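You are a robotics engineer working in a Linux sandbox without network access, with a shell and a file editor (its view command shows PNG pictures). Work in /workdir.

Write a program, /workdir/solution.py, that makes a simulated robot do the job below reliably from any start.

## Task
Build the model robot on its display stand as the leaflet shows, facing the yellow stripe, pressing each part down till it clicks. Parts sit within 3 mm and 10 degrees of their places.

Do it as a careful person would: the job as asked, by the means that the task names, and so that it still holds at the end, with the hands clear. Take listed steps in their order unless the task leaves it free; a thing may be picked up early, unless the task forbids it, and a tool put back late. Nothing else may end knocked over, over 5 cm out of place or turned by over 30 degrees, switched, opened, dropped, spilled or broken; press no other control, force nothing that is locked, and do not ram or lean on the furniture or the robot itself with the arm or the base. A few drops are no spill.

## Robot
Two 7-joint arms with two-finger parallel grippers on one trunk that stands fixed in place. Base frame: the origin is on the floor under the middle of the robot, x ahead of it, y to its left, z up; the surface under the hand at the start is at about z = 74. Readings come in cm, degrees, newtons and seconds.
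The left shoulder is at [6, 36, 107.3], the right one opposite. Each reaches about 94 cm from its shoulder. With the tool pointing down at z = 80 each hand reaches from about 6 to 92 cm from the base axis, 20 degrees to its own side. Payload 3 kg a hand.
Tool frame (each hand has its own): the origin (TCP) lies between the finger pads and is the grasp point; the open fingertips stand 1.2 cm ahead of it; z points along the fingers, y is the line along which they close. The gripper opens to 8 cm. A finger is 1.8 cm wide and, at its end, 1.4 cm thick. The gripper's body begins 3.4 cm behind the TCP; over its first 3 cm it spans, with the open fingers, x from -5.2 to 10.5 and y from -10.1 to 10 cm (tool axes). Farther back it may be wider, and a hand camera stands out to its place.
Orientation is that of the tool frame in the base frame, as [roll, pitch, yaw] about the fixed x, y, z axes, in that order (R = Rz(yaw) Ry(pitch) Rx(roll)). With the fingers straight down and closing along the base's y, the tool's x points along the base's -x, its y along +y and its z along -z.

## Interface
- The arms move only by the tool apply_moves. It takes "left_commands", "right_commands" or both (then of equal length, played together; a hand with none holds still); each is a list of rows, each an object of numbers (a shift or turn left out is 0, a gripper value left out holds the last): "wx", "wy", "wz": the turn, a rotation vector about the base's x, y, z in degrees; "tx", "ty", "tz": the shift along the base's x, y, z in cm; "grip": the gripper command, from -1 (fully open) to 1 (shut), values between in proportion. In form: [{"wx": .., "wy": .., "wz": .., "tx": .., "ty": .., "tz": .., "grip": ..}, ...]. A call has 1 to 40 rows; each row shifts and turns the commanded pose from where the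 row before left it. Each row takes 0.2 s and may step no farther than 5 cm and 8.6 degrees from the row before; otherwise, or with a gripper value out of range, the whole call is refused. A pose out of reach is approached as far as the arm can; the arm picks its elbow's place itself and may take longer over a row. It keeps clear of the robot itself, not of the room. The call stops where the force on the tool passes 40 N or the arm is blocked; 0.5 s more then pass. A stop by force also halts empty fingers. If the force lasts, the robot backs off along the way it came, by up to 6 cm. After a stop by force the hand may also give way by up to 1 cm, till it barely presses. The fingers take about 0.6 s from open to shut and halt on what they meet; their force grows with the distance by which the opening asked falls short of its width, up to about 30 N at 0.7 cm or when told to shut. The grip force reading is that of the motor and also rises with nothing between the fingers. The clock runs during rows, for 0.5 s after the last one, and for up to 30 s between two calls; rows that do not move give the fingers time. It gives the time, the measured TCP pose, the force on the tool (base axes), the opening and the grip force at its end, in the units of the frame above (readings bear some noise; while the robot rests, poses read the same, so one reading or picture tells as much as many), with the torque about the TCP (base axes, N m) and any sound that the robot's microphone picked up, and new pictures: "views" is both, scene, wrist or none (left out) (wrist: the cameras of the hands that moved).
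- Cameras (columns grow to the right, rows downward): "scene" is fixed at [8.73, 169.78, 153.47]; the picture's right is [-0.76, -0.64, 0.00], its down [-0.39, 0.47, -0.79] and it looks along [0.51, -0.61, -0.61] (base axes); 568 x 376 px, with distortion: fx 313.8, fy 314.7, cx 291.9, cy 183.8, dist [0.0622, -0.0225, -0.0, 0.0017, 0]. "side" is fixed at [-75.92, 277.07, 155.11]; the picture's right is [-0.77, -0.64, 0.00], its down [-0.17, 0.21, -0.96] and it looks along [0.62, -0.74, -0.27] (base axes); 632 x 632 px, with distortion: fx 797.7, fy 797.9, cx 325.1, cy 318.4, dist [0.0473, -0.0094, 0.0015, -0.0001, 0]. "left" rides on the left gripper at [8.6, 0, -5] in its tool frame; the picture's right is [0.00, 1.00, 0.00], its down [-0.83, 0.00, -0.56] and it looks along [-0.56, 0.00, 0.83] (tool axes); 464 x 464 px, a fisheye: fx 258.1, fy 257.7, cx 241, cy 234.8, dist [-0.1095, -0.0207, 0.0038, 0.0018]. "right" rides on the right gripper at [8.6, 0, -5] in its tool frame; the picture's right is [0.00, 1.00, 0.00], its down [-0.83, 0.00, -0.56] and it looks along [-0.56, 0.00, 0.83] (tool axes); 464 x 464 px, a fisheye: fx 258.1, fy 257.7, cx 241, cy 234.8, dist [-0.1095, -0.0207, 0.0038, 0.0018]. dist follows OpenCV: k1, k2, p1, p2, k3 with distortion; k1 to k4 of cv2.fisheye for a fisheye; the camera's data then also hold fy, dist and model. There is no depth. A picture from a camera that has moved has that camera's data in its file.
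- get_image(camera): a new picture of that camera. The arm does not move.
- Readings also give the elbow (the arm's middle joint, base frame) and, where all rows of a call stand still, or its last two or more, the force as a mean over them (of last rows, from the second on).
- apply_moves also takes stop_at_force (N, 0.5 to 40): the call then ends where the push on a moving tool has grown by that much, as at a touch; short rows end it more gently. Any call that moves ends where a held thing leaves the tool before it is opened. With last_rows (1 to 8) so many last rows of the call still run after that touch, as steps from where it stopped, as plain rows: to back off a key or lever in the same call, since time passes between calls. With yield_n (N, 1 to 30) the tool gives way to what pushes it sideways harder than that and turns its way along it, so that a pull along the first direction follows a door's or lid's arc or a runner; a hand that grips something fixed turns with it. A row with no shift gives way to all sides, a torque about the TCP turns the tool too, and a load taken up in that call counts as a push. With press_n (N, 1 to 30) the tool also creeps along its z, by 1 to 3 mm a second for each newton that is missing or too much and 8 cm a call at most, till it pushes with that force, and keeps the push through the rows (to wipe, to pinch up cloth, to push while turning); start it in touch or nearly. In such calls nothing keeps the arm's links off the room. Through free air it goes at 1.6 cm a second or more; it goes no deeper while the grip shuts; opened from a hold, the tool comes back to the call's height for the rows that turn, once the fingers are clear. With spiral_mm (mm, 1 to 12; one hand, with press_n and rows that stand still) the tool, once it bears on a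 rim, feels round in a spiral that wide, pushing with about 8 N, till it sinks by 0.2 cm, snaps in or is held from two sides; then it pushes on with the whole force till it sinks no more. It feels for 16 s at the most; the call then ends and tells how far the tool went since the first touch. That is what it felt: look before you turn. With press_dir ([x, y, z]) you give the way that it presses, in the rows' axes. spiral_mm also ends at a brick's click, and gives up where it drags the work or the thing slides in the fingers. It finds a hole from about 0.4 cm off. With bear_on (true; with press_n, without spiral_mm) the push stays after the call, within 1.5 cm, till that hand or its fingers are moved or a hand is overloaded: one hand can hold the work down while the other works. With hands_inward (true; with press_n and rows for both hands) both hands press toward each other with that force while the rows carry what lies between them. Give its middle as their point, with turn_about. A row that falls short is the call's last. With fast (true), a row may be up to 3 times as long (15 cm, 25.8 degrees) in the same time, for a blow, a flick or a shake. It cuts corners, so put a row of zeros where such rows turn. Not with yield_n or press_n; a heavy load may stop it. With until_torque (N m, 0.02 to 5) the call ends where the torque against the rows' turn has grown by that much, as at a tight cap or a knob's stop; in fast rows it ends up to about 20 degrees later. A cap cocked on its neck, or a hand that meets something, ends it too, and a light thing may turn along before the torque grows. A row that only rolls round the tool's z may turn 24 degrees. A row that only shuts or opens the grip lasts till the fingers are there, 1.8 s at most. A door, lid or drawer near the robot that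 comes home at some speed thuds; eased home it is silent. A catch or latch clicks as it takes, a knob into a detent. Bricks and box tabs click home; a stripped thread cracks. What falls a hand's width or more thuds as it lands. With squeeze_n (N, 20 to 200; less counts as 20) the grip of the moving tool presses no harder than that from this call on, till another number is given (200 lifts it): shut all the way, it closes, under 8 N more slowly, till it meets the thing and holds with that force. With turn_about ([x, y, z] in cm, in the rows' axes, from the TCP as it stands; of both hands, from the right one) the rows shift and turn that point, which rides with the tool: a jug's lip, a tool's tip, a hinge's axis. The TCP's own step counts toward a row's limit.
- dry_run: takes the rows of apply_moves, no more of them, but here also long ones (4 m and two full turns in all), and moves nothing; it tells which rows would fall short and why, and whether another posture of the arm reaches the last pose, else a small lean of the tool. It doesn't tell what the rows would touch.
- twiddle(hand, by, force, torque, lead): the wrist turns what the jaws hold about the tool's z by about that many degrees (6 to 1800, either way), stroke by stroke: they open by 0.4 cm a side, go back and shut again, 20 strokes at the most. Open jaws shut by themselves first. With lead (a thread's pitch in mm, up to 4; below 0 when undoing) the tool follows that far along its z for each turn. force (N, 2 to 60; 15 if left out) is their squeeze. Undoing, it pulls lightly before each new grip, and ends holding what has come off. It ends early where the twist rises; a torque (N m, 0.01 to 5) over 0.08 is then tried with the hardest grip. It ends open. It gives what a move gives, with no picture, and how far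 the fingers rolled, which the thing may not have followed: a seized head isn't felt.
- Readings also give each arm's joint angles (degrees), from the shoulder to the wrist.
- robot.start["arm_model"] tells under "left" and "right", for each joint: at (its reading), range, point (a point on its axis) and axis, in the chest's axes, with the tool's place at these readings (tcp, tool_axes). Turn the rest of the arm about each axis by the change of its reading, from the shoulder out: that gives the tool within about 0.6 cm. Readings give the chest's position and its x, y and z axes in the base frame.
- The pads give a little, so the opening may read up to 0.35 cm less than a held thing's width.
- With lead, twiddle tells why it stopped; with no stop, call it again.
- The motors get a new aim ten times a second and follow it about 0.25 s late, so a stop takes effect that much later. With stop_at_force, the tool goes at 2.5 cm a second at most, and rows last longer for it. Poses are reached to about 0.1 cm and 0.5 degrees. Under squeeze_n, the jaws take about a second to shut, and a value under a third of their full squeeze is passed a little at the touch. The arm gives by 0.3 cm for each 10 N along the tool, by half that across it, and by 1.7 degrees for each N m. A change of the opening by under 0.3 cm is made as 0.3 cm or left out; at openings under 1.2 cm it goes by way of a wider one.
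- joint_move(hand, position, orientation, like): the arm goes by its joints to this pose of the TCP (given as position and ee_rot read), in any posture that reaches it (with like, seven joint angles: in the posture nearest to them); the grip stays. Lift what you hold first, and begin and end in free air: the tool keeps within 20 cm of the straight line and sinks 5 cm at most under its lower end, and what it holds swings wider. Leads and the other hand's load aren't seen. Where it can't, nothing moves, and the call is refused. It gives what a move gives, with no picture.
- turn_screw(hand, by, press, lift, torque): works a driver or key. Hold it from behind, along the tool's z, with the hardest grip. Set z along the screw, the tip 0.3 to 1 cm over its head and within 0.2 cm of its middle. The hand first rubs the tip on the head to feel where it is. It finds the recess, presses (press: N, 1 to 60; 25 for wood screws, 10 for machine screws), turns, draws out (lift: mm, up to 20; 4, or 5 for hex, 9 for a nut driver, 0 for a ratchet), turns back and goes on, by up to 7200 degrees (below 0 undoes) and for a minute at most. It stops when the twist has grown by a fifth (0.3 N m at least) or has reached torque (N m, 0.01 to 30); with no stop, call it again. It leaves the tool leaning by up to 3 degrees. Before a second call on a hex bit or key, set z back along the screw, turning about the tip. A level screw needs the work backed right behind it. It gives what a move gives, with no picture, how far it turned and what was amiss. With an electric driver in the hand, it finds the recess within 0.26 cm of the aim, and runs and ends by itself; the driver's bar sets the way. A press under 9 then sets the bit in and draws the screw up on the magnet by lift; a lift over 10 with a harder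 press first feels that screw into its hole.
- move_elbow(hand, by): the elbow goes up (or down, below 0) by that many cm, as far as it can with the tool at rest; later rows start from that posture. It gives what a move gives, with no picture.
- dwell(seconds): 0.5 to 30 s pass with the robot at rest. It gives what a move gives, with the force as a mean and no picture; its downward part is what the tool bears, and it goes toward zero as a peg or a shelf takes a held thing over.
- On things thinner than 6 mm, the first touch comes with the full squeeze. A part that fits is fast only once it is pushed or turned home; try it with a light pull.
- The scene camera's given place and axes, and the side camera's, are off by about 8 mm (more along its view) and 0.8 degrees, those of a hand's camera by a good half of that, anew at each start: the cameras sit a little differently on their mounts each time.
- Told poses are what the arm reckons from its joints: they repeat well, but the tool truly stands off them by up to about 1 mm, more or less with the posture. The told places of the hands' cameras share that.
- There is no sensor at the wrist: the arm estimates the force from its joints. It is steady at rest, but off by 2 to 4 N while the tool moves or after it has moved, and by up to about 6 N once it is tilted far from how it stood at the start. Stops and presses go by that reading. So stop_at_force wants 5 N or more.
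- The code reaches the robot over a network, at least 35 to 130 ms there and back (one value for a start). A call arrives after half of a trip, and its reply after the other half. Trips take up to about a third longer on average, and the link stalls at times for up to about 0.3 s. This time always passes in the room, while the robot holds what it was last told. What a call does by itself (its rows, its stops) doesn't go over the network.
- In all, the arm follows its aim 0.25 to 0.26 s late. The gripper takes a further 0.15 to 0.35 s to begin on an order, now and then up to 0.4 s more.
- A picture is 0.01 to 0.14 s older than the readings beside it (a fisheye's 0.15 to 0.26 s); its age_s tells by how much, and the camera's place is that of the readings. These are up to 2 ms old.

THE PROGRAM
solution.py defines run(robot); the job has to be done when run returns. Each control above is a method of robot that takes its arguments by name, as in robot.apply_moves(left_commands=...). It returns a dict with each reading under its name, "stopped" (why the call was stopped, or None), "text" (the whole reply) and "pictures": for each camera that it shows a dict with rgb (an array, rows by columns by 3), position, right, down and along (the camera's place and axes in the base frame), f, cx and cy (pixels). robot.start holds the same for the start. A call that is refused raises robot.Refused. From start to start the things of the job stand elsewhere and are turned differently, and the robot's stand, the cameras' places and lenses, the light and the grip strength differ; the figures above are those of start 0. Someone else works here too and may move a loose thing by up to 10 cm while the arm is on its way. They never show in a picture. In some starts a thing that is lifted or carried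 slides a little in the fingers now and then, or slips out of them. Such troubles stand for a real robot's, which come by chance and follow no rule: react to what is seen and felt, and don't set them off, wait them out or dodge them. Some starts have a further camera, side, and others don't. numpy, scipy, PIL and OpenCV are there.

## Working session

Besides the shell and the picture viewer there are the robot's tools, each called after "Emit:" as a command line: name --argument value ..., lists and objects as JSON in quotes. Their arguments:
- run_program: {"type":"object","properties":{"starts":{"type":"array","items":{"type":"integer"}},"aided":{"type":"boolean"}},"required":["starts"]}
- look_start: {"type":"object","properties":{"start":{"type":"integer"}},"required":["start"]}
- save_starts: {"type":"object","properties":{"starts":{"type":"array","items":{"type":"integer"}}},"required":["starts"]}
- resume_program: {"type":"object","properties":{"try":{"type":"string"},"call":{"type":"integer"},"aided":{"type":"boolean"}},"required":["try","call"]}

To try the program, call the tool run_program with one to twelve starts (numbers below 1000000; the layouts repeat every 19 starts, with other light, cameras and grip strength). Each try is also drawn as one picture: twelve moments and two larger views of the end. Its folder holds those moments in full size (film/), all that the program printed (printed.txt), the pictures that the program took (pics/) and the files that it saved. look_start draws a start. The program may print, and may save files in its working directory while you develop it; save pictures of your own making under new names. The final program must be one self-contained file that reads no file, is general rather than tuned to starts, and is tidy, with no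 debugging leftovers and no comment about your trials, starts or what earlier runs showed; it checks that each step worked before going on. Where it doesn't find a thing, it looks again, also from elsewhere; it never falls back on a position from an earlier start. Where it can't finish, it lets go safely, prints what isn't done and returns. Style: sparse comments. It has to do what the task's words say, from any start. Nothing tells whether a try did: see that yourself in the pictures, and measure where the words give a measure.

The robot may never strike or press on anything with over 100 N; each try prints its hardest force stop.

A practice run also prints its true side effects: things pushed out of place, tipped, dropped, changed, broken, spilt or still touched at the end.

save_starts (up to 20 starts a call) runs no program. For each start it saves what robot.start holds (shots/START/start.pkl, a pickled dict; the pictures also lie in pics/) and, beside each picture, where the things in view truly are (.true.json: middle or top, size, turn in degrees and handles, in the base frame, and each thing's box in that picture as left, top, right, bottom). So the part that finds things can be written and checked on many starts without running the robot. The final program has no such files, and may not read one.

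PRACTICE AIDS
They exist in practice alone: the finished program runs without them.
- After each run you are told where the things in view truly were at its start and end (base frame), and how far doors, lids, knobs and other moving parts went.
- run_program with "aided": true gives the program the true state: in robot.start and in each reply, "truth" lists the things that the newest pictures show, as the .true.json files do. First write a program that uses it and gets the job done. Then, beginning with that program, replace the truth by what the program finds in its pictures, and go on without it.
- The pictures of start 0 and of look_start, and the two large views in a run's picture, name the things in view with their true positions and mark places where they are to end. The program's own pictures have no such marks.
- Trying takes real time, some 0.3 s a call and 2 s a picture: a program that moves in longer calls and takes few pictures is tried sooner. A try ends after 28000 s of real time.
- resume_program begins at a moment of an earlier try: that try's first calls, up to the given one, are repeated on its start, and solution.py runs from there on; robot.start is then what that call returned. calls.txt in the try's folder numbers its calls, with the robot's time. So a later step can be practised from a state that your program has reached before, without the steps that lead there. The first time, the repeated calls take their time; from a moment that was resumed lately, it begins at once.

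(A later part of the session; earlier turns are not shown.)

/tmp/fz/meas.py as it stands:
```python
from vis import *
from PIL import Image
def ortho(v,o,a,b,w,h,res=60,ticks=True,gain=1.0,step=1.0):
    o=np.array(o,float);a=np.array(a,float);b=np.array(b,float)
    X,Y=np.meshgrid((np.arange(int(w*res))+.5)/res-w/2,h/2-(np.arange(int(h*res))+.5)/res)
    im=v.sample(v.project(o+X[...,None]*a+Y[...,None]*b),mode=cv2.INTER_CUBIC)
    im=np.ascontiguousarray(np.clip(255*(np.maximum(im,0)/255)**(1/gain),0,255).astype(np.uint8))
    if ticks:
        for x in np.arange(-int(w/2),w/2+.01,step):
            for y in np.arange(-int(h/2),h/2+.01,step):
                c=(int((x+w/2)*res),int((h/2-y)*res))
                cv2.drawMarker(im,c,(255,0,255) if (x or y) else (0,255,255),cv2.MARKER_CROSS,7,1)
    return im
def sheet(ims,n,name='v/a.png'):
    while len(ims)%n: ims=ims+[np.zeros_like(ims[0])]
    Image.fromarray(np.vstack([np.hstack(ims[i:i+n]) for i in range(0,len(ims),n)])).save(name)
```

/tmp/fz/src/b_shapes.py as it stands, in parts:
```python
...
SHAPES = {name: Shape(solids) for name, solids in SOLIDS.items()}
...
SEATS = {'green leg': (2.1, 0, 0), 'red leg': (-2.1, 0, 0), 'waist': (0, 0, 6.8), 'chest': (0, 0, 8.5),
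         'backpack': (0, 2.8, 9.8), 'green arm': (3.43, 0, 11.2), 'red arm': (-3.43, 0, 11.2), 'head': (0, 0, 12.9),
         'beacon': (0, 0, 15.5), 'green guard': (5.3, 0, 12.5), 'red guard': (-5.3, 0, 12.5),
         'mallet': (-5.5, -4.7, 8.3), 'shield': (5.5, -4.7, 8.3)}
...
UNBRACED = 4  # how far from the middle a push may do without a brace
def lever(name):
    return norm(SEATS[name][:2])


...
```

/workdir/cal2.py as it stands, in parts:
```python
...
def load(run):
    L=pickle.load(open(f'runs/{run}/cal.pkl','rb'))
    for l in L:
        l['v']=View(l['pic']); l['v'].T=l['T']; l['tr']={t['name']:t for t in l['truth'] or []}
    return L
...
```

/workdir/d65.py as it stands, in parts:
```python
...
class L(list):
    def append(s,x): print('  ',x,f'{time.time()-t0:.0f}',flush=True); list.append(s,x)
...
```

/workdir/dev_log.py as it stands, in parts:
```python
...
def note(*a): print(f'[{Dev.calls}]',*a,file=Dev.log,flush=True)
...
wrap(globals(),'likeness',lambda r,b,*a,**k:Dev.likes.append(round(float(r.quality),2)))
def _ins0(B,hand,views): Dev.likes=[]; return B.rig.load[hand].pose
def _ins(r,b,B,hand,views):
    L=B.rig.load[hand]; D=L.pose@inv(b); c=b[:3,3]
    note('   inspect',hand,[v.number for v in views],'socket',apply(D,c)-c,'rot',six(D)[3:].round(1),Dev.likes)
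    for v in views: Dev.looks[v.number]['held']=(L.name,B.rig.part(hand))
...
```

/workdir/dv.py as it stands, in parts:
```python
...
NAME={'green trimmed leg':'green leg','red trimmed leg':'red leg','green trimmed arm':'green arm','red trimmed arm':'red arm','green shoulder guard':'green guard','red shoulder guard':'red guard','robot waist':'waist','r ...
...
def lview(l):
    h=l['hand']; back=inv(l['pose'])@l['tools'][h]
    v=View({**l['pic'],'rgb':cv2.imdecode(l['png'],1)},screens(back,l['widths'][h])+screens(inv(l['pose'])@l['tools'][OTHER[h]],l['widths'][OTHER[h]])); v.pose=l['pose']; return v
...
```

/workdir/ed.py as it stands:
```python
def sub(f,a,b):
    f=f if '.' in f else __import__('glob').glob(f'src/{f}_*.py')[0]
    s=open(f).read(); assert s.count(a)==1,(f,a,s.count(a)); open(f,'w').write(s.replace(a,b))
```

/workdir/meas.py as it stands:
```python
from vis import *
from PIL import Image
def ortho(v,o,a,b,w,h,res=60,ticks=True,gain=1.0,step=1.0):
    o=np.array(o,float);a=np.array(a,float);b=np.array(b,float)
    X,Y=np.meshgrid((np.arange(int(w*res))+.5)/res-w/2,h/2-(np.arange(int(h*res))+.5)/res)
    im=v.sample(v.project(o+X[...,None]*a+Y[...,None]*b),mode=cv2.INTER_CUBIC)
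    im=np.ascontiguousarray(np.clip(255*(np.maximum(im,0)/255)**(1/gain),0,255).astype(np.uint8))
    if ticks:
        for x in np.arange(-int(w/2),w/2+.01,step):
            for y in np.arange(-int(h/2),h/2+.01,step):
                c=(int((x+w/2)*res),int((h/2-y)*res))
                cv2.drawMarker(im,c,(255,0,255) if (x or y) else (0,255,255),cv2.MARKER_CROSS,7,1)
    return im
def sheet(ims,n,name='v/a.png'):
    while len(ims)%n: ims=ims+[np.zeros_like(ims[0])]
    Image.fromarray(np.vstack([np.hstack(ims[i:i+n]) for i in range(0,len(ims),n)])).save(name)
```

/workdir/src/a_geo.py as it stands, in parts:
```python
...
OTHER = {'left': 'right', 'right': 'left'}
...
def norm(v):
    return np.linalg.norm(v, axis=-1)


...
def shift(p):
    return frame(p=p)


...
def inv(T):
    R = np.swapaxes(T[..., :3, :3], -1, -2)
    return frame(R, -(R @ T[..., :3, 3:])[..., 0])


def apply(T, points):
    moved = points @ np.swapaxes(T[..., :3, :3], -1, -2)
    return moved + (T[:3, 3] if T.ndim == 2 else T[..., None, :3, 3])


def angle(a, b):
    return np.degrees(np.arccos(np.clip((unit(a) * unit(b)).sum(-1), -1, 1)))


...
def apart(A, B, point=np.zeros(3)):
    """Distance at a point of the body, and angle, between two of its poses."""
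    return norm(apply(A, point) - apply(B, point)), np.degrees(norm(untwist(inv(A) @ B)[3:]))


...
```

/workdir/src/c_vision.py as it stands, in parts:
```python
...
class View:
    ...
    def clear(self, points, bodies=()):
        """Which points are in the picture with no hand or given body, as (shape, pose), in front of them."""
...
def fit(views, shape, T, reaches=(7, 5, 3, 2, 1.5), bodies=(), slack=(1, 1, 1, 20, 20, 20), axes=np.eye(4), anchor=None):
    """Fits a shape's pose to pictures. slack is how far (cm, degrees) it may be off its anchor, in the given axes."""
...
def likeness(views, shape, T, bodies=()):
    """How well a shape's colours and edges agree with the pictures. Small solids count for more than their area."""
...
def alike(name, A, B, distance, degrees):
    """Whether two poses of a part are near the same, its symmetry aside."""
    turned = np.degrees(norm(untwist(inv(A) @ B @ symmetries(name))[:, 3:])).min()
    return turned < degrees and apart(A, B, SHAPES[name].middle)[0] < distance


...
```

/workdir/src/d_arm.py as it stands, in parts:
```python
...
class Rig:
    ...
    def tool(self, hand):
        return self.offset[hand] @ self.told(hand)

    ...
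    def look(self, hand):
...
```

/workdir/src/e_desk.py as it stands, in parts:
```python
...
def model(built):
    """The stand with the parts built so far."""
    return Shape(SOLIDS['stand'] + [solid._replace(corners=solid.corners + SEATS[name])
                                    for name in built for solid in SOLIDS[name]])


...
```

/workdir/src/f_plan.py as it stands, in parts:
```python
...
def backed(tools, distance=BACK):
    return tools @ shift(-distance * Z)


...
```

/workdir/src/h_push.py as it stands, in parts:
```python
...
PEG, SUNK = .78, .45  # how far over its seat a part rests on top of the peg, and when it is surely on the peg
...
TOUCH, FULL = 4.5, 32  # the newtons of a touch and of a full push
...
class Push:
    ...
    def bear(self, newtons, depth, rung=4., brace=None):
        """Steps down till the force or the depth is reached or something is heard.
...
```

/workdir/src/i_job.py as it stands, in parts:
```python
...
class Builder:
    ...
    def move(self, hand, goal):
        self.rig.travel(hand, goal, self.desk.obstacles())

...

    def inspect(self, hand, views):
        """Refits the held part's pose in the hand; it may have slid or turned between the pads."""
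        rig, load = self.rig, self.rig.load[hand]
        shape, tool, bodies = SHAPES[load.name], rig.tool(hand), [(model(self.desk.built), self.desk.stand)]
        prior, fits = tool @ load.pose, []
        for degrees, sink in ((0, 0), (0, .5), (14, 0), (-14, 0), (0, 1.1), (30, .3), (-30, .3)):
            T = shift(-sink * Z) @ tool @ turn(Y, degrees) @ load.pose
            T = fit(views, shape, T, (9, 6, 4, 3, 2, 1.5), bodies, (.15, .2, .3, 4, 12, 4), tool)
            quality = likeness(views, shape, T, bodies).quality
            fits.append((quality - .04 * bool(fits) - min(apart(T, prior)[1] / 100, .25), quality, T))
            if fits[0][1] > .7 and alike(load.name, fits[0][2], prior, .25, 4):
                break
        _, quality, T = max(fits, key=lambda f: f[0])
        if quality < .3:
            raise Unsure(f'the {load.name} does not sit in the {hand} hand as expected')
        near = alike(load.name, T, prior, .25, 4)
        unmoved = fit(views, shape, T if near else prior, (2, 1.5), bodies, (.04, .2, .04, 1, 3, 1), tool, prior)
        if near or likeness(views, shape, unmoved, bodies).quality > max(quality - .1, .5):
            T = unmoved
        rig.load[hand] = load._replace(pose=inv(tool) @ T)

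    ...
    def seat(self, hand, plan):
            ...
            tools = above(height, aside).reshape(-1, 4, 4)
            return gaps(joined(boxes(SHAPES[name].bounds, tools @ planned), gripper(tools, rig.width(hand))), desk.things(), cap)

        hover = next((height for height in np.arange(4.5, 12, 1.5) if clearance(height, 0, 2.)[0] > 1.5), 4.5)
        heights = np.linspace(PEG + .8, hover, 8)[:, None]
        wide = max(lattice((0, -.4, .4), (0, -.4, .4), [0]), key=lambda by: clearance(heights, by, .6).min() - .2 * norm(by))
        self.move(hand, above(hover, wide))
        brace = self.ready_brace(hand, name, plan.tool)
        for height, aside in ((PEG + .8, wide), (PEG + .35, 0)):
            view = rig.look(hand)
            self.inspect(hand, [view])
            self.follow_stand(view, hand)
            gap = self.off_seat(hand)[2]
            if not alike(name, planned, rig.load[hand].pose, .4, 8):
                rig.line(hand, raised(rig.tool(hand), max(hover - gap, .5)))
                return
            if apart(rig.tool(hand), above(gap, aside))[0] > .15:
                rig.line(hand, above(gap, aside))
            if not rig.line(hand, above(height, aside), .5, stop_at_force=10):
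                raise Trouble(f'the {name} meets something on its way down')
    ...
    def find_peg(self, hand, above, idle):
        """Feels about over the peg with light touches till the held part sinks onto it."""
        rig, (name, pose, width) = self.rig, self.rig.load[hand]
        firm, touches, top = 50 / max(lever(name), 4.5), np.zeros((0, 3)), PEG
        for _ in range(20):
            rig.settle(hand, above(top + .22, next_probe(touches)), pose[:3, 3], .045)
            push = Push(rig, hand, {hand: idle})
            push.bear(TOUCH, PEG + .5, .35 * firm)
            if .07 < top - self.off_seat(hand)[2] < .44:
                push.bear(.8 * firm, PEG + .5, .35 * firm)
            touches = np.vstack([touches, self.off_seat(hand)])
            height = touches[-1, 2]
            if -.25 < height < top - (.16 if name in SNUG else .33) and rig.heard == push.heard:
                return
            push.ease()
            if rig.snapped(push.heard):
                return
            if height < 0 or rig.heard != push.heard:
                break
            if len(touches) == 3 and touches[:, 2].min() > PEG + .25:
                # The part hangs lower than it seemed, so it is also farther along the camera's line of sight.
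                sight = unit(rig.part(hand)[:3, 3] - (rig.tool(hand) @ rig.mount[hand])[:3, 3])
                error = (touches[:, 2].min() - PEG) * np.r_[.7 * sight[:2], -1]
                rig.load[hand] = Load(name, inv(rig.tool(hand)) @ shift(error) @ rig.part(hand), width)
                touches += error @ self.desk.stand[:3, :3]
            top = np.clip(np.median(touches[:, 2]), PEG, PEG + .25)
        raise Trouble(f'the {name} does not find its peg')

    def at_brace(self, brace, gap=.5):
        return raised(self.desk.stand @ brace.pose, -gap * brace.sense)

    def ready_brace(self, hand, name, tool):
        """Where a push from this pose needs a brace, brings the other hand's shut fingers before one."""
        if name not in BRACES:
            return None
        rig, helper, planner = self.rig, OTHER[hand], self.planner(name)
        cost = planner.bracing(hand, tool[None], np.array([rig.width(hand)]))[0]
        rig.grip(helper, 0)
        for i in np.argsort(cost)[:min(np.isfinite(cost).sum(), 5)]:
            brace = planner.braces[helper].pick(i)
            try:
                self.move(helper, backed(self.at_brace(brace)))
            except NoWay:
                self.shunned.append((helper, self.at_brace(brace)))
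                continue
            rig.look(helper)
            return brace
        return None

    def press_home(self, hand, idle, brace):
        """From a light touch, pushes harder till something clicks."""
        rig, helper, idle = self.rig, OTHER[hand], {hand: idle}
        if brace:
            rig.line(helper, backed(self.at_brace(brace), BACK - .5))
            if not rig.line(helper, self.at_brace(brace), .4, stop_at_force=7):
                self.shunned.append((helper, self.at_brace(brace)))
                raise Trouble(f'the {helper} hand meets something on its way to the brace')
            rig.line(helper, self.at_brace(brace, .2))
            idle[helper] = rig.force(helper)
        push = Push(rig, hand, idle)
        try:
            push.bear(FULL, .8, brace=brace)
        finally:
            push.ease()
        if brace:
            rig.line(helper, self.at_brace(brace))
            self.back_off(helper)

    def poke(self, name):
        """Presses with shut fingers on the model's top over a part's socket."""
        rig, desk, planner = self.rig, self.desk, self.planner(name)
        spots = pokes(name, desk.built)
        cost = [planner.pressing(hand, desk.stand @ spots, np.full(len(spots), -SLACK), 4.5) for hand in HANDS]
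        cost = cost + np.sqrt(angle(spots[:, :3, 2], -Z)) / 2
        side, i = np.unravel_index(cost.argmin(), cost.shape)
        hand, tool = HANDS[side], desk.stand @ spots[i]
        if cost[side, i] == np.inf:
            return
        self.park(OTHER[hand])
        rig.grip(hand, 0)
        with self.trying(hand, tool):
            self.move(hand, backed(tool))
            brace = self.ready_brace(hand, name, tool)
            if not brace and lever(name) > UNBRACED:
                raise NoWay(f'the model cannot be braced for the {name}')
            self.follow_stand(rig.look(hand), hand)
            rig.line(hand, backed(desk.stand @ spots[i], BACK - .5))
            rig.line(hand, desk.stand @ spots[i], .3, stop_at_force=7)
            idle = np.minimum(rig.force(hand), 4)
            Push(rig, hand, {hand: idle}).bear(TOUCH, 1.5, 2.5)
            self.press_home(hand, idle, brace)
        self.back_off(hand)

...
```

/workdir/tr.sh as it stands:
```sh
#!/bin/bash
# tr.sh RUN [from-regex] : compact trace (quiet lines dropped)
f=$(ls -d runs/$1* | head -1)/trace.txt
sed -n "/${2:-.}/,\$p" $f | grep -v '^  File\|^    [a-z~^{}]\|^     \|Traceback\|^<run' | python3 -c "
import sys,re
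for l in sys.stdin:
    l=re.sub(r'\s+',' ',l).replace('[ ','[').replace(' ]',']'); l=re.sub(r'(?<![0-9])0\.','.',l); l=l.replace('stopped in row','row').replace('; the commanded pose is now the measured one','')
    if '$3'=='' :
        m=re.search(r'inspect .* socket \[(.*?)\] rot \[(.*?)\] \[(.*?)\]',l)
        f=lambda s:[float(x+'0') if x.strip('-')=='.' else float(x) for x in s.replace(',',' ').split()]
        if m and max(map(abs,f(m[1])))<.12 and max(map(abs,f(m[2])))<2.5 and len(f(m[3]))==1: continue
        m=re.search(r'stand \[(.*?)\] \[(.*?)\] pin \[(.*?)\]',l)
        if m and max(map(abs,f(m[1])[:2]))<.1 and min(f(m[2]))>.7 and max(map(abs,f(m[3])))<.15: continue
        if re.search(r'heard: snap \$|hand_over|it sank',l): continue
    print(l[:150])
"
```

View /workdir/v/a.png

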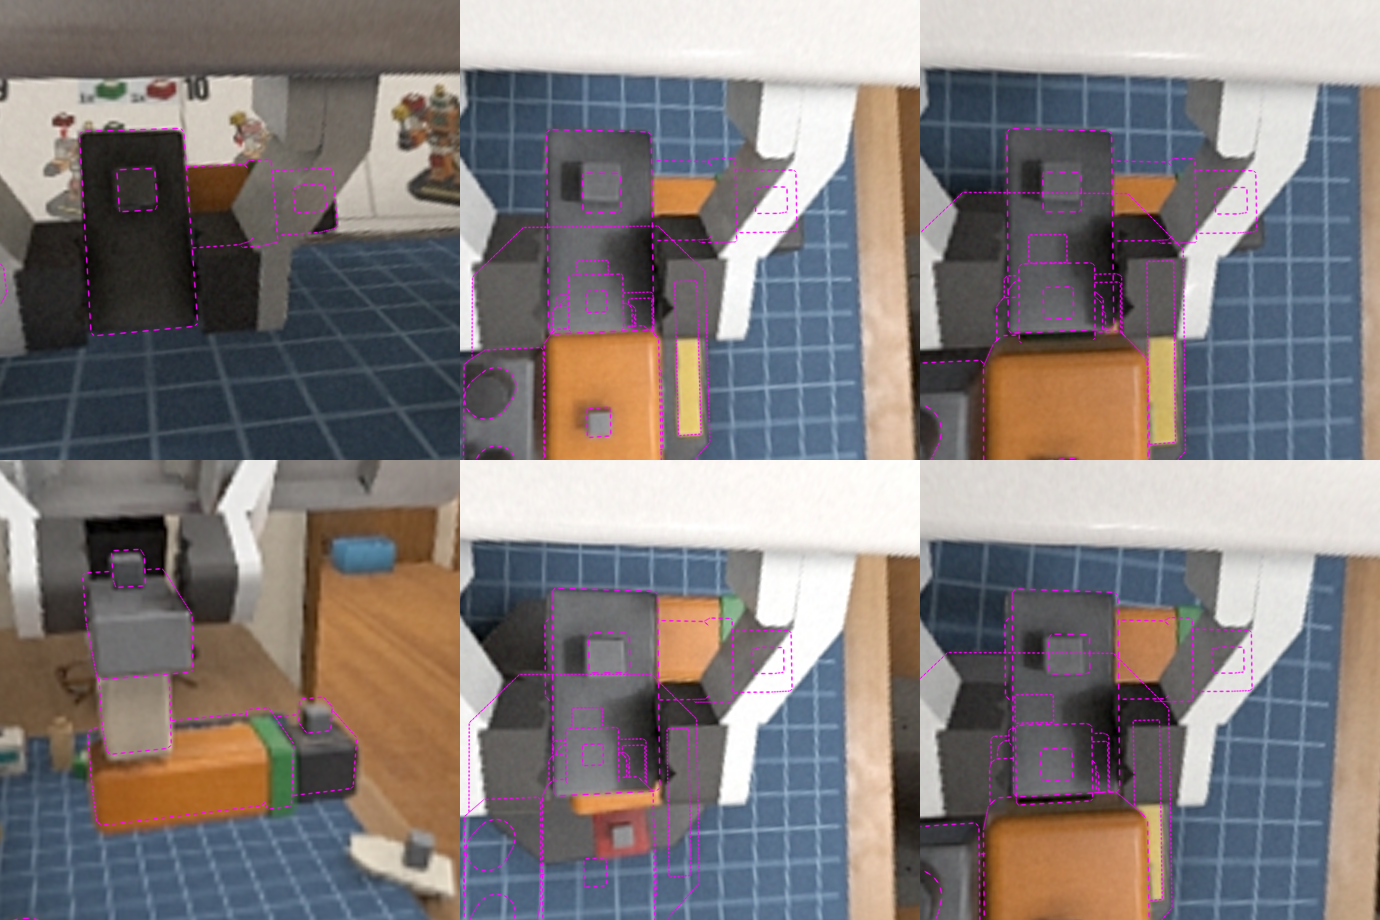

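```bash
cd /workdir && export OMP_NUM_THREADS=1 && grep -n "BRACES" src/*.py | head -3; sed -n '/^BRACES/,/^$/p' src/f_plan.py; sed -n '/^def alike/,/^$/p' src/*.py; sed -n '/^class View/,/^def fit(/p' src/c_vision.py
```

```text
src/b_shapes.py:145:BRACES = {'green arm': [(-3.4, 0, 11.88, -1), (-1.8, 0, 12.87, -1)], 'red arm': [(5.3, 0, 13.18, -1)],
src/f_plan.py:103:    for *spot, sense in BRACES[name]:
src/f_plan.py:224:        if self.name in BRACES and len(i):
def alike(name, A, B, distance, degrees):
    """Whether two poses of a part are near the same, its symmetry aside."""
    turned = np.degrees(norm(untwist(inv(A) @ B @ symmetries(name))[:, 3:])).min()
    return turned < degrees and apart(A, B, SHAPES[name].middle)[0] < distance

class View:
    """A hand camera's picture. percent holds, for each pixel, the share of each colour class."""

    def __init__(self, picture, screens=()):
        self.pose = self.told = camera_pose(picture)
        self.focal, self.centre = np.array([picture['f'], picture['fy']]), np.array([picture['cx'], picture['cy']])
        self.bend = np.r_[np.array(picture['dist'], float)[::-1], 1]
        self.rgb = picture['rgb'].astype(np.float32)
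        self.screens = list(screens)
        mat = self.rgb[bluish(self.rgb)]
        tone = np.log(cv2.GaussianBlur(self.rgb, (0, 0), .6) + 8)
        tone -= np.log((np.median(mat, 0) if len(mat) > 3000 else (55, 85, 120)) + np.float32(8))
        tone = np.stack([tone[..., 0] - tone[..., 1], tone[..., 2] - tone[..., 1], tone[..., 1]], -1)
        odds = np.zeros((BLUE + 1,) + self.rgb.shape[:2], np.float32)
        for colour, *numbers in PALETTE:
            mean, spread = np.float32(numbers).reshape(2, 3)
            odds[int(colour)] += (1 + (((tone - mean) / spread) ** 2).sum(-1) / 8) ** -5.5 / spread.prod()
        odds /= odds.sum(0) + .02
        odds[[DARK, GREY, YELLOW]] += .3 * odds[[GREY, DARK, WOOD]]
        self.percent = np.uint8(100 * odds + .5)

    @property
    def eye(self):
        return self.pose[:3, 3]

    def project(self, points, pose=None):
        pose = self.pose if pose is None else pose
        local = (points - pose[:3, 3]) @ pose[:3, :3]
        radial = norm(local[..., :2]) + 1e-9
        theta = np.arctan2(radial, local[..., 2])
        bent = theta * np.polyval(self.bend, np.minimum(theta ** 2, 2))
        return local[..., :2] * (bent / radial)[..., None] * self.focal + self.centre

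    def inside(self, pixels):
        limit = np.array(self.rgb.shape[1::-1]) - 6
        return (norm(pixels - self.centre) < .9 * self.focal[0]) & ((pixels > 5) & (pixels < limit)).all(-1)

    def sample(self, image, pixels, mode=cv2.INTER_LINEAR):
        flat = pixels.reshape(-1, 2).astype(np.float32)
        padded = np.vstack([flat, np.zeros((512 - len(flat) % 512, 2), np.float32)]).reshape(-1, 512, 2)
        values = cv2.remap(image, padded, None, mode).reshape((-1,) + image.shape[2:])
        return values[:len(flat)].reshape(pixels.shape[:-1] + image.shape[2:])

    def odds(self, colours, pixels):
        """The odds that the pixels have one of these colours."""
        return sum(self.sample(self.percent[colour], pixels) / np.float32(100) for colour in colours)

    def share(self, colours, pixels):
        """The odds of each pixel's own colour class."""
        height, width = self.rgb.shape[:2]
        stacked = np.clip(pixels, 0, (width - 1, height - 1)) + colours[..., None] * (0, height)
        return self.sample(self.percent.reshape(-1, width), stacked) / 100

    def evidence(self, colours, pixels):
        return np.log((self.share(colours, pixels) + .03) / .2)

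    def clear(self, points, bodies=()):
        """Which points are in the picture with no hand or given body, as (shape, pose), in front of them."""
        free = self.inside(self.project(points))
        for shape, T in [(s, self.pose @ local) for s, local in self.screens] + list(bodies):
            local = inv(T)
            eye = apply(local, self.eye)
            free[free] = shape.cast(eye, apply(local, points[free]) - eye)[0] > .995
        return free


# ---------------------------------------------------------------- the mat's grid

def grid_samples():
    along_x = lattice(np.arange(-11, 12, 2), np.arange(-42, 43, 2), [0.])
    along_y = lattice(np.arange(-10, 11, 2), np.arange(-43, 44, 2), [0.])
    along = np.vstack([np.tile(X, (len(along_x), 1)), np.tile(Y, (len(along_y), 1))])
    points = np.vstack([along_x, along_y])
    return np.vstack([points - .4 * along, points + .4 * along]), np.vstack([along, along])


GRID, GRID_ALONG = grid_samples()


def grid_marks(view, mat, reach):
    """Points of the mat's lines, the pixels where the lines are seen near them, and the lines' normals."""
    points, along = apply(mat, GRID), GRID_ALONG @ mat[:3, :3].T
    across, pixels = np.cross(along, Z), view.project(points)
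    tangent = (view.project(points + .01 * along) - pixels) * 100
    normal = unit(tangent[:, ::-1] * (1, -1))
    scale = (normal * (view.project(points + .01 * across) - pixels)).sum(1) * 100
    i = np.flatnonzero(view.inside(pixels) & (np.abs(scale) > 5) & (norm(tangent) > 4))
    steps, window, rank = np.arange(-reach - .3, reach + .301, .025), np.arange(25), np.arange(len(i))
    strip = (points[i, None, None] + across[i, None, None] * steps[:, None, None]
             + along[i, None, None] * np.array([[-.25], [0], [.25]]))
    colour = view.sample(view.rgb, view.project(strip)).mean(2)
    light = ndimage.gaussian_filter1d(colour[..., 1], 2, axis=1)
    ridge = light[:, 12:-12] - np.maximum(light[:, :-24], light[:, 24:])
    j = ridge.argmax(1)
    before, after, height = colour[rank, j], colour[rank, j + 24], ridge[rank, j]
    bump = light[rank[:, None], j[:, None] + window]
    bump = bump - bump[:, :1] - (bump[:, -1:] - bump[:, :1]) * window / 24
    bump = np.maximum(bump - .35 * bump.max(1, keepdims=True), 0)
    offset = steps[j] + .025 * (bump * window).sum(1) / (bump.sum(1) + 1e-6)
    good = (bluish(before) & bluish(after) & (height > .12 * before[:, 1] + 2)
            & (np.abs(before - after)[:, 1] < .6 * height) & (j > 0) & (j < ridge.shape[1] - 1))
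    i = i[good]
    return GRID[i], view.project(points[i] + across[i] * offset[good, None]), normal[i]


def misses(view, marks, T, pose=None):
    """Pixels by which the marked points of a body at T miss their lines."""
    return ((view.project(apply(T, marks[0]), pose) - marks[1]) * marks[2]).sum(1)


def pin(view, mat):
    """Corrects the camera's pose by the grid."""
    start, stiffness = view.pose, np.repeat([60, 1e5], 3)
    for reach in (.45, .25):
        marks = grid_marks(view, mat, reach)
        if len(marks[0]) > 30:
            view.pose = view.pose @ twist(solve(lambda x: misses(view, marks, mat, view.pose @ twist(x)), 6, .5,
                                                stiffness, pull=lambda x: untwist(inv(start) @ view.pose @ twist(x))))


# ---------------------------------------------------------------- fitting shapes

GAMMA = 1.8  # blur acts on the light, not on the pixel values


def edge_marks(view, shape, T, reach, bodies=()):
    """Outline points of a shape, the pixels where edges of fitting colours lie near them, and weighted normals."""
    i, out, inner, outer = shape.outline(apply(inv(T), view.eye))
    points, out = apply(T, shape.points[i]), out @ T[:3, :3].T
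    keep = (inner != outer) & view.clear(points + .12 * out, bodies) & view.clear(points - .12 * out, bodies)
    i, points, out, inner, outer = (a[keep] for a in (i, points, out, inner, outer))
    pixels = view.project(points)
    tangent = (view.project(points + .01 * shape.along[i] @ T[:3, :3].T) - pixels) * 100
    span, tangent = shape.length[i] * norm(tangent), unit(tangent)
    normal = tangent[:, ::-1] * (1, -1)
    normal *= np.sign((normal * (view.project(points + .01 * out) - pixels)).sum(1))[:, None]
    steps, rank = np.arange(-reach - 3, reach + 3.01, .5), np.arange(len(i))
    strip = pixels[:, None] + normal[:, None] * steps[:, None]
    colour = view.sample(view.rgb, strip[:, :, None] + tangent[:, None, None] * [[-1], [0], [1]], cv2.INTER_CUBIC).mean(2)
    light = (np.maximum(colour, 0) + 4) ** GAMMA
    slope = norm(ndimage.gaussian_filter1d(light, 1.2, axis=1, order=1) * light.mean(1, keepdims=True) ** (1 / GAMMA - 1))
    own = view.share(inner[:, None], strip) - (outer >= 0)[:, None] * view.share(outer[:, None], strip)
    drop = np.clip(ndimage.correlate1d(own, np.r_[[.25] * 4, [0] * 5, [-.25] * 4], axis=1), 0, 1)
    peak = (slope >= np.roll(slope, 1, 1)) & (slope >= np.roll(slope, -1, 1))
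    merit = peak * slope / (slope + 8) * (drop + .12)
    j = (merit * np.exp(-.4 * (steps / reach) ** 2))[:, 6:-6].argmax(1) + 6
    a, b, c = (slope[rank, j + k] for k in (-1, 0, 1))
    offset = steps[j] + .5 * np.clip(.5 * (a - c) / np.minimum(a - 2 * b + c, -1e-6), -1, 1)
    weight = merit[rank, j] * span / 3
    return shape.points[i], pixels + normal * offset[:, None], normal * np.sqrt(weight)[:, None], span / 3


def fit(views, shape, T, reaches=(7, 5, 3, 2, 1.5), bodies=(), slack=(1, 1, 1, 20, 20, 20), axes=np.eye(4), anchor=None):
```

```bash
cd /workdir && export OMP_NUM_THREADS=1 && cat > d74.py <<'EOF'
from dv import *
# two-view (own + helper) in-hand fit at hover against truth; visibility statistics
A=[];V=[]
for r in sorted(glob.glob('runs/'+sys.argv[1]+'*')):
    try: L=pickle.load(open(r+'/log.pkl','rb'))['looks']
    except Exception: continue
    for i,l in enumerate(L):
        if not l.get('held') or not l['truth']: continue
        n,T=l['held']; h=l['hand']; shape=SHAPES[n]
        if not l['load'][h]: continue
        off=apply(inv(l['stand']@shift(SEATS[n])),T[:3,3])
        if norm(off[:2])>1.5: continue
        bodies=[(model(l['built']),l['stand'])]; v=lview(l); tool=l['tools'][h]; prior=tool@l['load'][h][1]
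        V.append((r[5:],i,n,v.clear(apply(prior,shape.points),bodies).mean(),v.clear(apply(prior,shape.points)).mean()))
        p=L[i-1]
        if p['hand']==h or not p['load'][h] or p.get('held') or off[2]<3: continue
        tr={NAME.get(t['name'],t['name']):t for t in l['truth']}
        if n not in tr: continue
        w=lview(p); vis=w.clear(apply(T,shape.points),bodies).mean()
        T2=fit([v,w],shape,T,(9,6,4,3,2,1.5),bodies,(.15,.2,.3,4,12,4),tool)
        A.append((r[5:],i,n,vis,apply(T,shape.middle)-tr[n]['centre'],apply(T2,shape.middle)-tr[n]['centre'],T2[:3,3]-T[:3,3],apart(T,T2)[1],angle(T[:3,2],Z),angle(T2[:3,2],Z),tr[n].get('tilt'),likeness([w],shape,T,bodies).quality,likeness([w],shape,T2,bodies).quality))
pickle.dump((A,V),open('/tmp/d74.pkl','wb'))
for n in SEATS:
    a=[x for x in V if x[2]==n]; print(n,'own vis',np.percentile([x[3] for x in a],[0,5,25,50]),'unhidden',np.percentile([x[4] for x in a],[0,50]))
    a=[x for x in A if x[2]==n]
    if not a: continue
    E=np.array([x[4] for x in a]); F=np.array([x[5] for x in a]); m=np.median(E,0); m2=np.median(F,0)
    print('   ',len(a),'vis',np.percentile([x[3] for x in a],[0,25,50]),'one',m,np.median(abs(E-m),0)*1.5,'two',m2,np.median(abs(F-m2),0)*1.5,'moved',np.percentile([norm(x[6]) for x in a],[50,90]),np.percentile([x[7] for x in a],[50,90]))
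    for x in a:
        if norm(x[4]-m)>.2 or norm(x[5]-m2)>.2 or norm(x[6])>.15 or x[7]>2.5: print('        ',x[0],x[1],'vis %.2f'%x[3],x[4]-m,x[5]-m2,'socket',x[6],np.round(x[7:],2))
EOF
time python3 d74.py '02[37]'
```

```text
green leg own vis [0.49 0.77 0.9  0.93] unhidden [0.49 0.93]
red leg own vis [0.52 0.69 0.85 0.87] unhidden [0.76 0.93]
waist own vis [0.94 0.98 0.99 0.99] unhidden [0.94 0.99]
chest own vis [0.88 0.88 0.93 0.95] unhidden [0.88 0.95]
backpack own vis [0.88 0.89 0.92 0.97] unhidden [0.88 0.98]
green arm own vis [0.33 0.37 0.56 0.99] unhidden [0.33 0.99]
    26 vis [0.93 0.94 0.95] one [-0.03 -0.01  0.03] [0.08 0.05 0.06] two [-0.08  0.   -0.01] [0.06 0.05 0.04] moved [0.11 0.19] [0.76 3.58]
         023_start109 65 vis 0.96 [ 0.14  0.   -0.04] [ 0.01 -0.01  0.04] socket [-0.19 -0.04  0.08] [1.94 0.98 2.88 1.   0.57 0.95]
         023_start110 70 vis 0.96 [-0.07 -0.03 -0.5 ] [-0.02 -0.04 -0.03] socket [-0.03 -0.04  0.51] [2.07 2.19 0.14 0.   0.41 0.98]
         023_start113 70 vis 0.94 [-0.04 -0.11 -0.02] [-0.03 -0.03 -0.03] socket [-0.06  0.13 -0.06] [0.79 0.88 0.38 0.   0.65 0.9 ]
         027_start115 71 vis 0.93 [0.   0.05 0.04] [0.04 0.14 0.02] socket [-0.01  0.13 -0.1 ] [1.27 1.08 0.78 1.   0.69 0.88]
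         027_start117 73 vis 0.94 [-0.07 -0.05  0.03] [-0.06  0.04  0.01] socket [-0.05  0.13 -0.08] [0.84 0.9  0.22 0.   0.66 0.9 ]
         027_start121 65 vis 0.99 [-0.04  0.04 -0.  ] [-0.01  0.12 -0.02] socket [-0.03  0.13 -0.08] [0.93 0.48 0.36 0.   0.48 0.74]
         027_start122 65 vis 0.96 [ 0.03 -0.26 -0.4 ] [-0.01 -0.   -0.1 ] socket [-0.07  0.11  0.37] [6.44 3.82 2.74 3.   0.43 1.  ]
         027_start122 68 vis 0.95 [ 0.1   0.28 -0.35] [ 0.04 -0.04 -0.04] socket [-0.05 -0.14 -0.04] [ 8.6   3.    9.55 10.    0.29  1.04]
         027_start122 72 vis 0.95 [ 0.09  0.12 -0.22] [ 0.07 -0.07 -0.02] socket [-0.02 -0.08 -0.05] [5.09 0.5  5.57 6.   0.44 1.04]
red arm own vis [0.76 0.79 0.83 0.9 ] unhidden [0.78 0.91]
    24 vis [0.96 0.98 0.99] one [-0.08 -0.02  0.02] [0.04 0.09 0.03] two [-0.07  0.01 -0.03] [0.04 0.13 0.04] moved [0.06 0.14] [0.19 0.61]
         023_start113 82 vis 0.98 [-0.06 -0.04  0.01] [-0.04  0.03 -0.1 ] socket [ 0.07  0.13 -0.19] [1.14 0.68 0.9  0.   0.37 0.61]
         023_start97 77 vis 0.99 [0.01 0.02 0.01] [ 0.01  0.06 -0.05] socket [ 0.02  0.09 -0.13] [0.7  0.67 0.19 0.   0.5  0.67]
         027_start121 77 vis 0.98 [-0.03  0.11  0.07] [-0.03  0.16 -0.01] socket [ 0.01  0.09 -0.12] [0.19 0.26 0.4  0.   0.52 0.75]
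head own vis [0.83 0.84 0.87 0.88] unhidden [0.83 0.88]
beacon own vis [0.77 0.77 0.78 0.8 ] unhidden [0.77 0.8 ]
green guard own vis [0.93 0.95 0.96 0.97] unhidden [0.94 0.97]
    22 vis [0.34 0.71 0.91] one [-0.04 -0.01  0.09] [0.06 0.07 0.04] two [-0.05 -0.    0.05] [0.06 0.08 0.03] moved [0.07 0.14] [1.3  2.85]
         023_start110 110 vis 0.62 [0.04 0.12 0.03] [ 0.06  0.04 -0.02] socket [ 0.03 -0.11 -0.09] [3.25 0.07 3.17 2.   0.6  1.09]
         023_start98 106 vis 0.95 [-0.03  0.   -0.01] [-0.02 -0.03 -0.01] socket [ 0.03 -0.06 -0.04] [2.91 1.1  3.67 2.   0.74 0.85]
         027_start115 118 vis 0.39 [0.03 0.12 0.05] [0.04 0.07 0.03] socket [ 0.01 -0.09 -0.06] [3.72 1.   4.66 2.   0.68 1.19]
         027_start120 125 vis 0.66 [0.05 0.03 0.08] [ 0.04 -0.09  0.03] socket [-0.03 -0.13 -0.09] [1.72 1.53 2.88 3.   0.64 1.11]
red guard own vis [0.09 0.22 0.96 0.97] unhidden [0.93 0.97]
    35 vis [0.06 0.47 0.8 ] one [-0.06 -0.    0.08] [0.04 0.04 0.05] two [-0.06 -0.    0.06] [0.04 0.05 0.05] moved [0.05 0.13] [0.76 2.36]
         023_start105 113 vis 0.66 [ 0.07 -0.03 -0.04] [ 0.06 -0.03 -0.03] socket [-0.02  0.04 -0.01] [3.57 0.66 3.04 1.   0.87 1.21]
         023_start110 117 vis 0.76 [-0.04  0.02  0.03] [-0.06  0.11 -0.01] socket [-0.03  0.13 -0.07] [3.05 0.6  3.59 2.   0.79 1.18]
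         027_start119 121 vis 0.93 [-0.01 -0.02  0.08] [ 0.   -0.01  0.07] socket [ 0.02  0.05 -0.03] [2.64 1.69 1.16 1.   0.78 1.03]
         027_start124 108 vis 0.44 [-0.04 -0.06  0.05] [-0.04  0.05 -0.02] socket [ 0.    0.15 -0.08] [2.65 0.96 1.73 0.   0.71 1.23]
mallet own vis [0.86 0.89 0.9  0.94] unhidden [0.93 0.96]
    22 vis [0.66 0.84 0.87] one [-0.05 -0.04  0.02] [0.07 0.03 0.04] two [-0.11 -0.03 -0.04] [0.05 0.05 0.04] moved [0.07 0.18] [0.74 1.28]
         023_start106 205 vis 0.92 [ 0.17 -0.02  0.13] [-0.02 -0.04 -0.04] socket [-0.28 -0.03 -0.22] [0.91 0.45 1.15 2.   0.49 0.82]
         027_start120 155 vis 0.92 [ 0.07 -0.01 -0.01] [ 0.01  0.01 -0.07] socket [-0.13  0.04 -0.12] [1.4  1.07 1.11 0.   0.56 0.75]
         027_start123 129 vis 0.96 [-0.02 -0.02  0.05] [-0.07 -0.03 -0.02] socket [-0.09 -0.   -0.13] [0.71 0.16 0.48 0.   0.69 0.84]
         027_start124 120 vis 0.98 [ 0.05 -0.1   0.05] [-0.04 -0.11 -0.03] socket [-0.14 -0.02 -0.15] [0.6  0.3  0.12 0.   0.64 0.78]
shield own vis [0.81 0.83 0.85 0.86] unhidden [0.81 0.86]
    22 vis [0.84 0.86 0.88] one [-0.03  0.03  0.01] [0.04 0.06 0.05] two [-0.06 -0.01 -0.06] [0.07 0.08 0.04] moved [0.09 0.12] [1.01 1.99]
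         023_start108 138 vis 0.86 [0.03 0.03 0.  ] [ 0.05 -0.02 -0.01] socket [-0.01 -0.09 -0.08] [3.49 1.9  1.7  0.   0.65 0.87]
         027_start119 148 vis 0.91 [-0.12  0.13  0.22] [-0.08  0.08  0.02] socket [ 0.01 -0.09 -0.28] [0.99 1.61 0.72 2.   0.55 0.95]
         027_start123 145 vis 0.89 [-0.18  0.01 -0.  ] [-0.18  0.11 -0.01] socket [-0.03  0.05 -0.09] [1.32 1.67 1.12 0.   0.63 0.82]
real	1m45.452s
user	1m44.978s
sys	0m0.412s
```

```bash
cd /workdir && export OMP_NUM_THREADS=1 && cat > /tmp/e.py <<'EOF'
from ed import sub
sub('i','''    def inspect(self, hand, views):
        """Refits the held part's pose in the hand; it may have slid or turned between the pads."""
        rig, load = self.rig, self.rig.load[hand]
        shape, tool, bodies = SHAPES[load.name], rig.tool(hand), [(model(self.desk.built), self.desk.stand)]
        prior, fits = tool @ load.pose, []
''','''    def inspect(self, hand, views, aside=()):
        """Refits the held part's pose in the hand; it may have slid or turned between the pads.

        Pictures from aside count only where it has.
        """
        rig, load = self.rig, self.rig.load[hand]
        shape, tool, bodies = SHAPES[load.name], rig.tool(hand), [(model(self.desk.built), self.desk.stand)]
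        prior, fits, play = tool @ load.pose, [], .18 if aside else .25
        points = apply(prior, shape.points)
        views = [v for v in (*views, *aside) if v.clear(points, bodies).mean() > max(.6 * v.clear(points).mean(), .2)]
        if not views:
            return
''')
sub('i','alike(load.name, fits[0][2], prior, .25, 4)','alike(load.name, fits[0][2], prior, play, 4)')
sub('i','''        near = alike(load.name, T, prior, .25, 4)
        unmoved = fit(views, shape, T if near else prior, (2, 1.5), bodies, (.04, .2, .04, 1, 3, 1), tool, prior)
''','''        near, main = alike(load.name, T, prior, play, 4), [v for v in views if v not in aside] or views
        unmoved = fit(main, shape, T if near else prior, (2, 1.5), bodies, (.04, .2, .04, 1, 3, 1), tool, prior)
''')
sub('i','''        for height, aside in ((PEG + .8, wide), (PEG + .35, 0)):
            view = rig.look(hand)
            self.inspect(hand, [view])
''','''        for height, aside, helped in ((PEG + .8, wide, brace), (PEG + .35, 0, None)):
            view = rig.look(hand)
            self.inspect(hand, [view], [rig.look(OTHER[hand])] if helped else [])
''')
sub('i','''            try:
                self.move(helper, backed(self.at_brace(brace)))
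            except NoWay:
                self.shunned.append((helper, self.at_brace(brace)))
                continue
            rig.look(helper)
            return brace
''','''            try:
                self.move(helper, backed(self.at_brace(brace)))
                return brace
            except NoWay:
                self.shunned.append((helper, self.at_brace(brace)))
''')
sub('i','''            if not brace and lever(name) > UNBRACED:
                raise NoWay''','''            if brace:
                rig.look(OTHER[hand])
            elif lever(name) > UNBRACED:
                raise NoWay''')
sub('i','''            push.bear(TOUCH, PEG + .5, .35 * firm)
''','''            push.bear(TOUCH, PEG + .7, .35 * firm)
''')
sub('i','push.bear(.8 * firm, PEG + .5, .35 * firm)','push.bear(.8 * firm, PEG + .7, .35 * firm)')
sub('i','if -.25 < height <','if -.42 < height <')
EOF
python3 /tmp/e.py 2>&1 || (cd /workdir && PYTHONPATH=. python3 /tmp/e.py); sed -i 's/def inspect(self, hand, views, aside=())/def inspect(self, hand, views, extra=())/; s/Pictures from aside count only where it has./The extra pictures count only where it has./; s/\.18 if aside else/.18 if extra else/; s/(\*views, \*aside)/(*views, *extra)/; s/if v not in aside/if v not in extra/' src/i_job.py
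python3 - <<'EOF'
s=open('/workdir/dev_log.py').read()
s=s.replace("def _ins0(B,hand,views): ","def _ins0(B,hand,views,extra=()): ").replace("def _ins(r,b,B,hand,views):\n","def _ins(r,b,B,hand,views,extra=()):\n").replace("note('   inspect',hand,[v.number for v in views],","note('   inspect',hand,[v.number for v in (*views,*extra)],")
open('/workdir/dev_log.py','w').write(s)
EOF
sed -n '/def inspect/,/# handling/p' src/i_job.py; ./tr.sh 027_start119 'RED GUARD' v | sed -n '1,/MALLET/p' | cut -c1-200 | head -40
```

```text
    def inspect(self, hand, views, extra=()):
        """Refits the held part's pose in the hand; it may have slid or turned between the pads.

        The extra pictures count only where it has.
        """
        rig, load = self.rig, self.rig.load[hand]
        shape, tool, bodies = SHAPES[load.name], rig.tool(hand), [(model(self.desk.built), self.desk.stand)]
        prior, fits, play = tool @ load.pose, [], .18 if extra else .25
        points = apply(prior, shape.points)
        views = [v for v in (*views, *extra) if v.clear(points, bodies).mean() > max(.6 * v.clear(points).mean(), .2)]
        if not views:
            return
        for degrees, sink in ((0, 0), (0, .5), (14, 0), (-14, 0), (0, 1.1), (30, .3), (-30, .3)):
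            T = shift(-sink * Z) @ tool @ turn(Y, degrees) @ load.pose
            T = fit(views, shape, T, (9, 6, 4, 3, 2, 1.5), bodies, (.15, .2, .3, 4, 12, 4), tool)
            quality = likeness(views, shape, T, bodies).quality
            fits.append((quality - .04 * bool(fits) - min(apart(T, prior)[1] / 100, .25), quality, T))
            if fits[0][1] > .7 and alike(load.name, fits[0][2], prior, play, 4):
                break
        _, quality, T = max(fits, key=lambda f: f[0])
        if quality < .3:
            raise Unsure(f'the {load.name} does not sit in the {hand} hand as expected')
        near, main = alike(load.name, T, prior, play, 4), [v for v in views if v not in extra] or views
        unmoved = fit(main, shape, T if near else prior, (2, 1.5), bodies, (.04, .2, .04, 1, 3, 1), tool, prior)
        if near or likeness(views, shape, unmoved, bodies).quality > max(quality - .1, .5):
            T = unmoved
        rig.load[hand] = load._replace(pose=inv(tool) @ T)

    # handling a part
[765] RED GUARD t 1176 cpu 180 
[774] search [113, 114] red guard missing [] best 1.22 off {'red guard': .1} 1s 
[782] seized left close y [. . 2.] [. -. -1.] w 2.94 2.92 like [1.23] 
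[784] inspect left [116] socket [. .04 .01] rot [.1 -.5 -.1] [1.02] 
[784] plan left seat 3.4 tilt 1 2s 
[790] brace -1.0 [6.23 . 15.3] [-1. . -.3] 3.1 look 117 off 24 
[791] inspect left [118] socket [.04 -. .01] rot [-.2 .9 .2] [1.08] 
[791] stand [.05 .02 -.34] [.9] pin [-.03 -.01 .] 
[794] inspect left [119] socket [-. .03 -.] rot [-. -.1 .] [1.05] 
[794] stand [.01 .01 .11] [.79] pin [-.07 . .03] 
[805] bear 4 at [-.09 .05 .72] F [-2. 2. 5.] n 7 
[814] bear 4 at [-.03 .04 .8] F [-1. 2. 5.] n 6 
[825] bear 4 at [-.05 -.06 .71] F [-1. 2. 5.] n 7 
[826] heard: pop 
[826] bear 8 at [-.06 -.03 .24] F [-. 1. 2.] pop n 1 
[827] heard: snap 
[827] TROUBLE the red guard does not find its peg [.79] 
[830] plan left seat 5.7 tilt 0 2s 
[836] brace -1.0 [6.23 . 15.3] [-1. . -.3] 3.1 look 120 off 23 
[837] inspect left [121] socket [.02 -.03 -.01] rot [.3 1.9 -.1] [.94] 
[837] stand [-.03 -.05 .32] [.83] pin [-.05 .08 .02] 
[840] inspect left [122] socket [-. .01 .01] rot [-. -.1 .1] [.9] 
[840] stand [-.01 -.01 .01] [.8] pin [-.05 .07 .02] 
[854] bear 4 at [.08 .06 .23] F [. . 5.] n 10 
[867] heard: snap 
[867] bear 32 at [.08 .06 .1] F [-3. -1. 16.] snap n 10 
[867] rungs .00|0,1,6 -.08|-0,0,1 ; .00|1,1,6 -.17|-0,0,1 ; .00|1,0,6 -.19|-0,0,3 ; -.01|1,-0,8 -.19|-1,0,4 ; -.01|-0,1,10 -.20|0,-0,5 ; -.02|-1,1,11 
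[872] MALLET t 1331 cpu 196 
```

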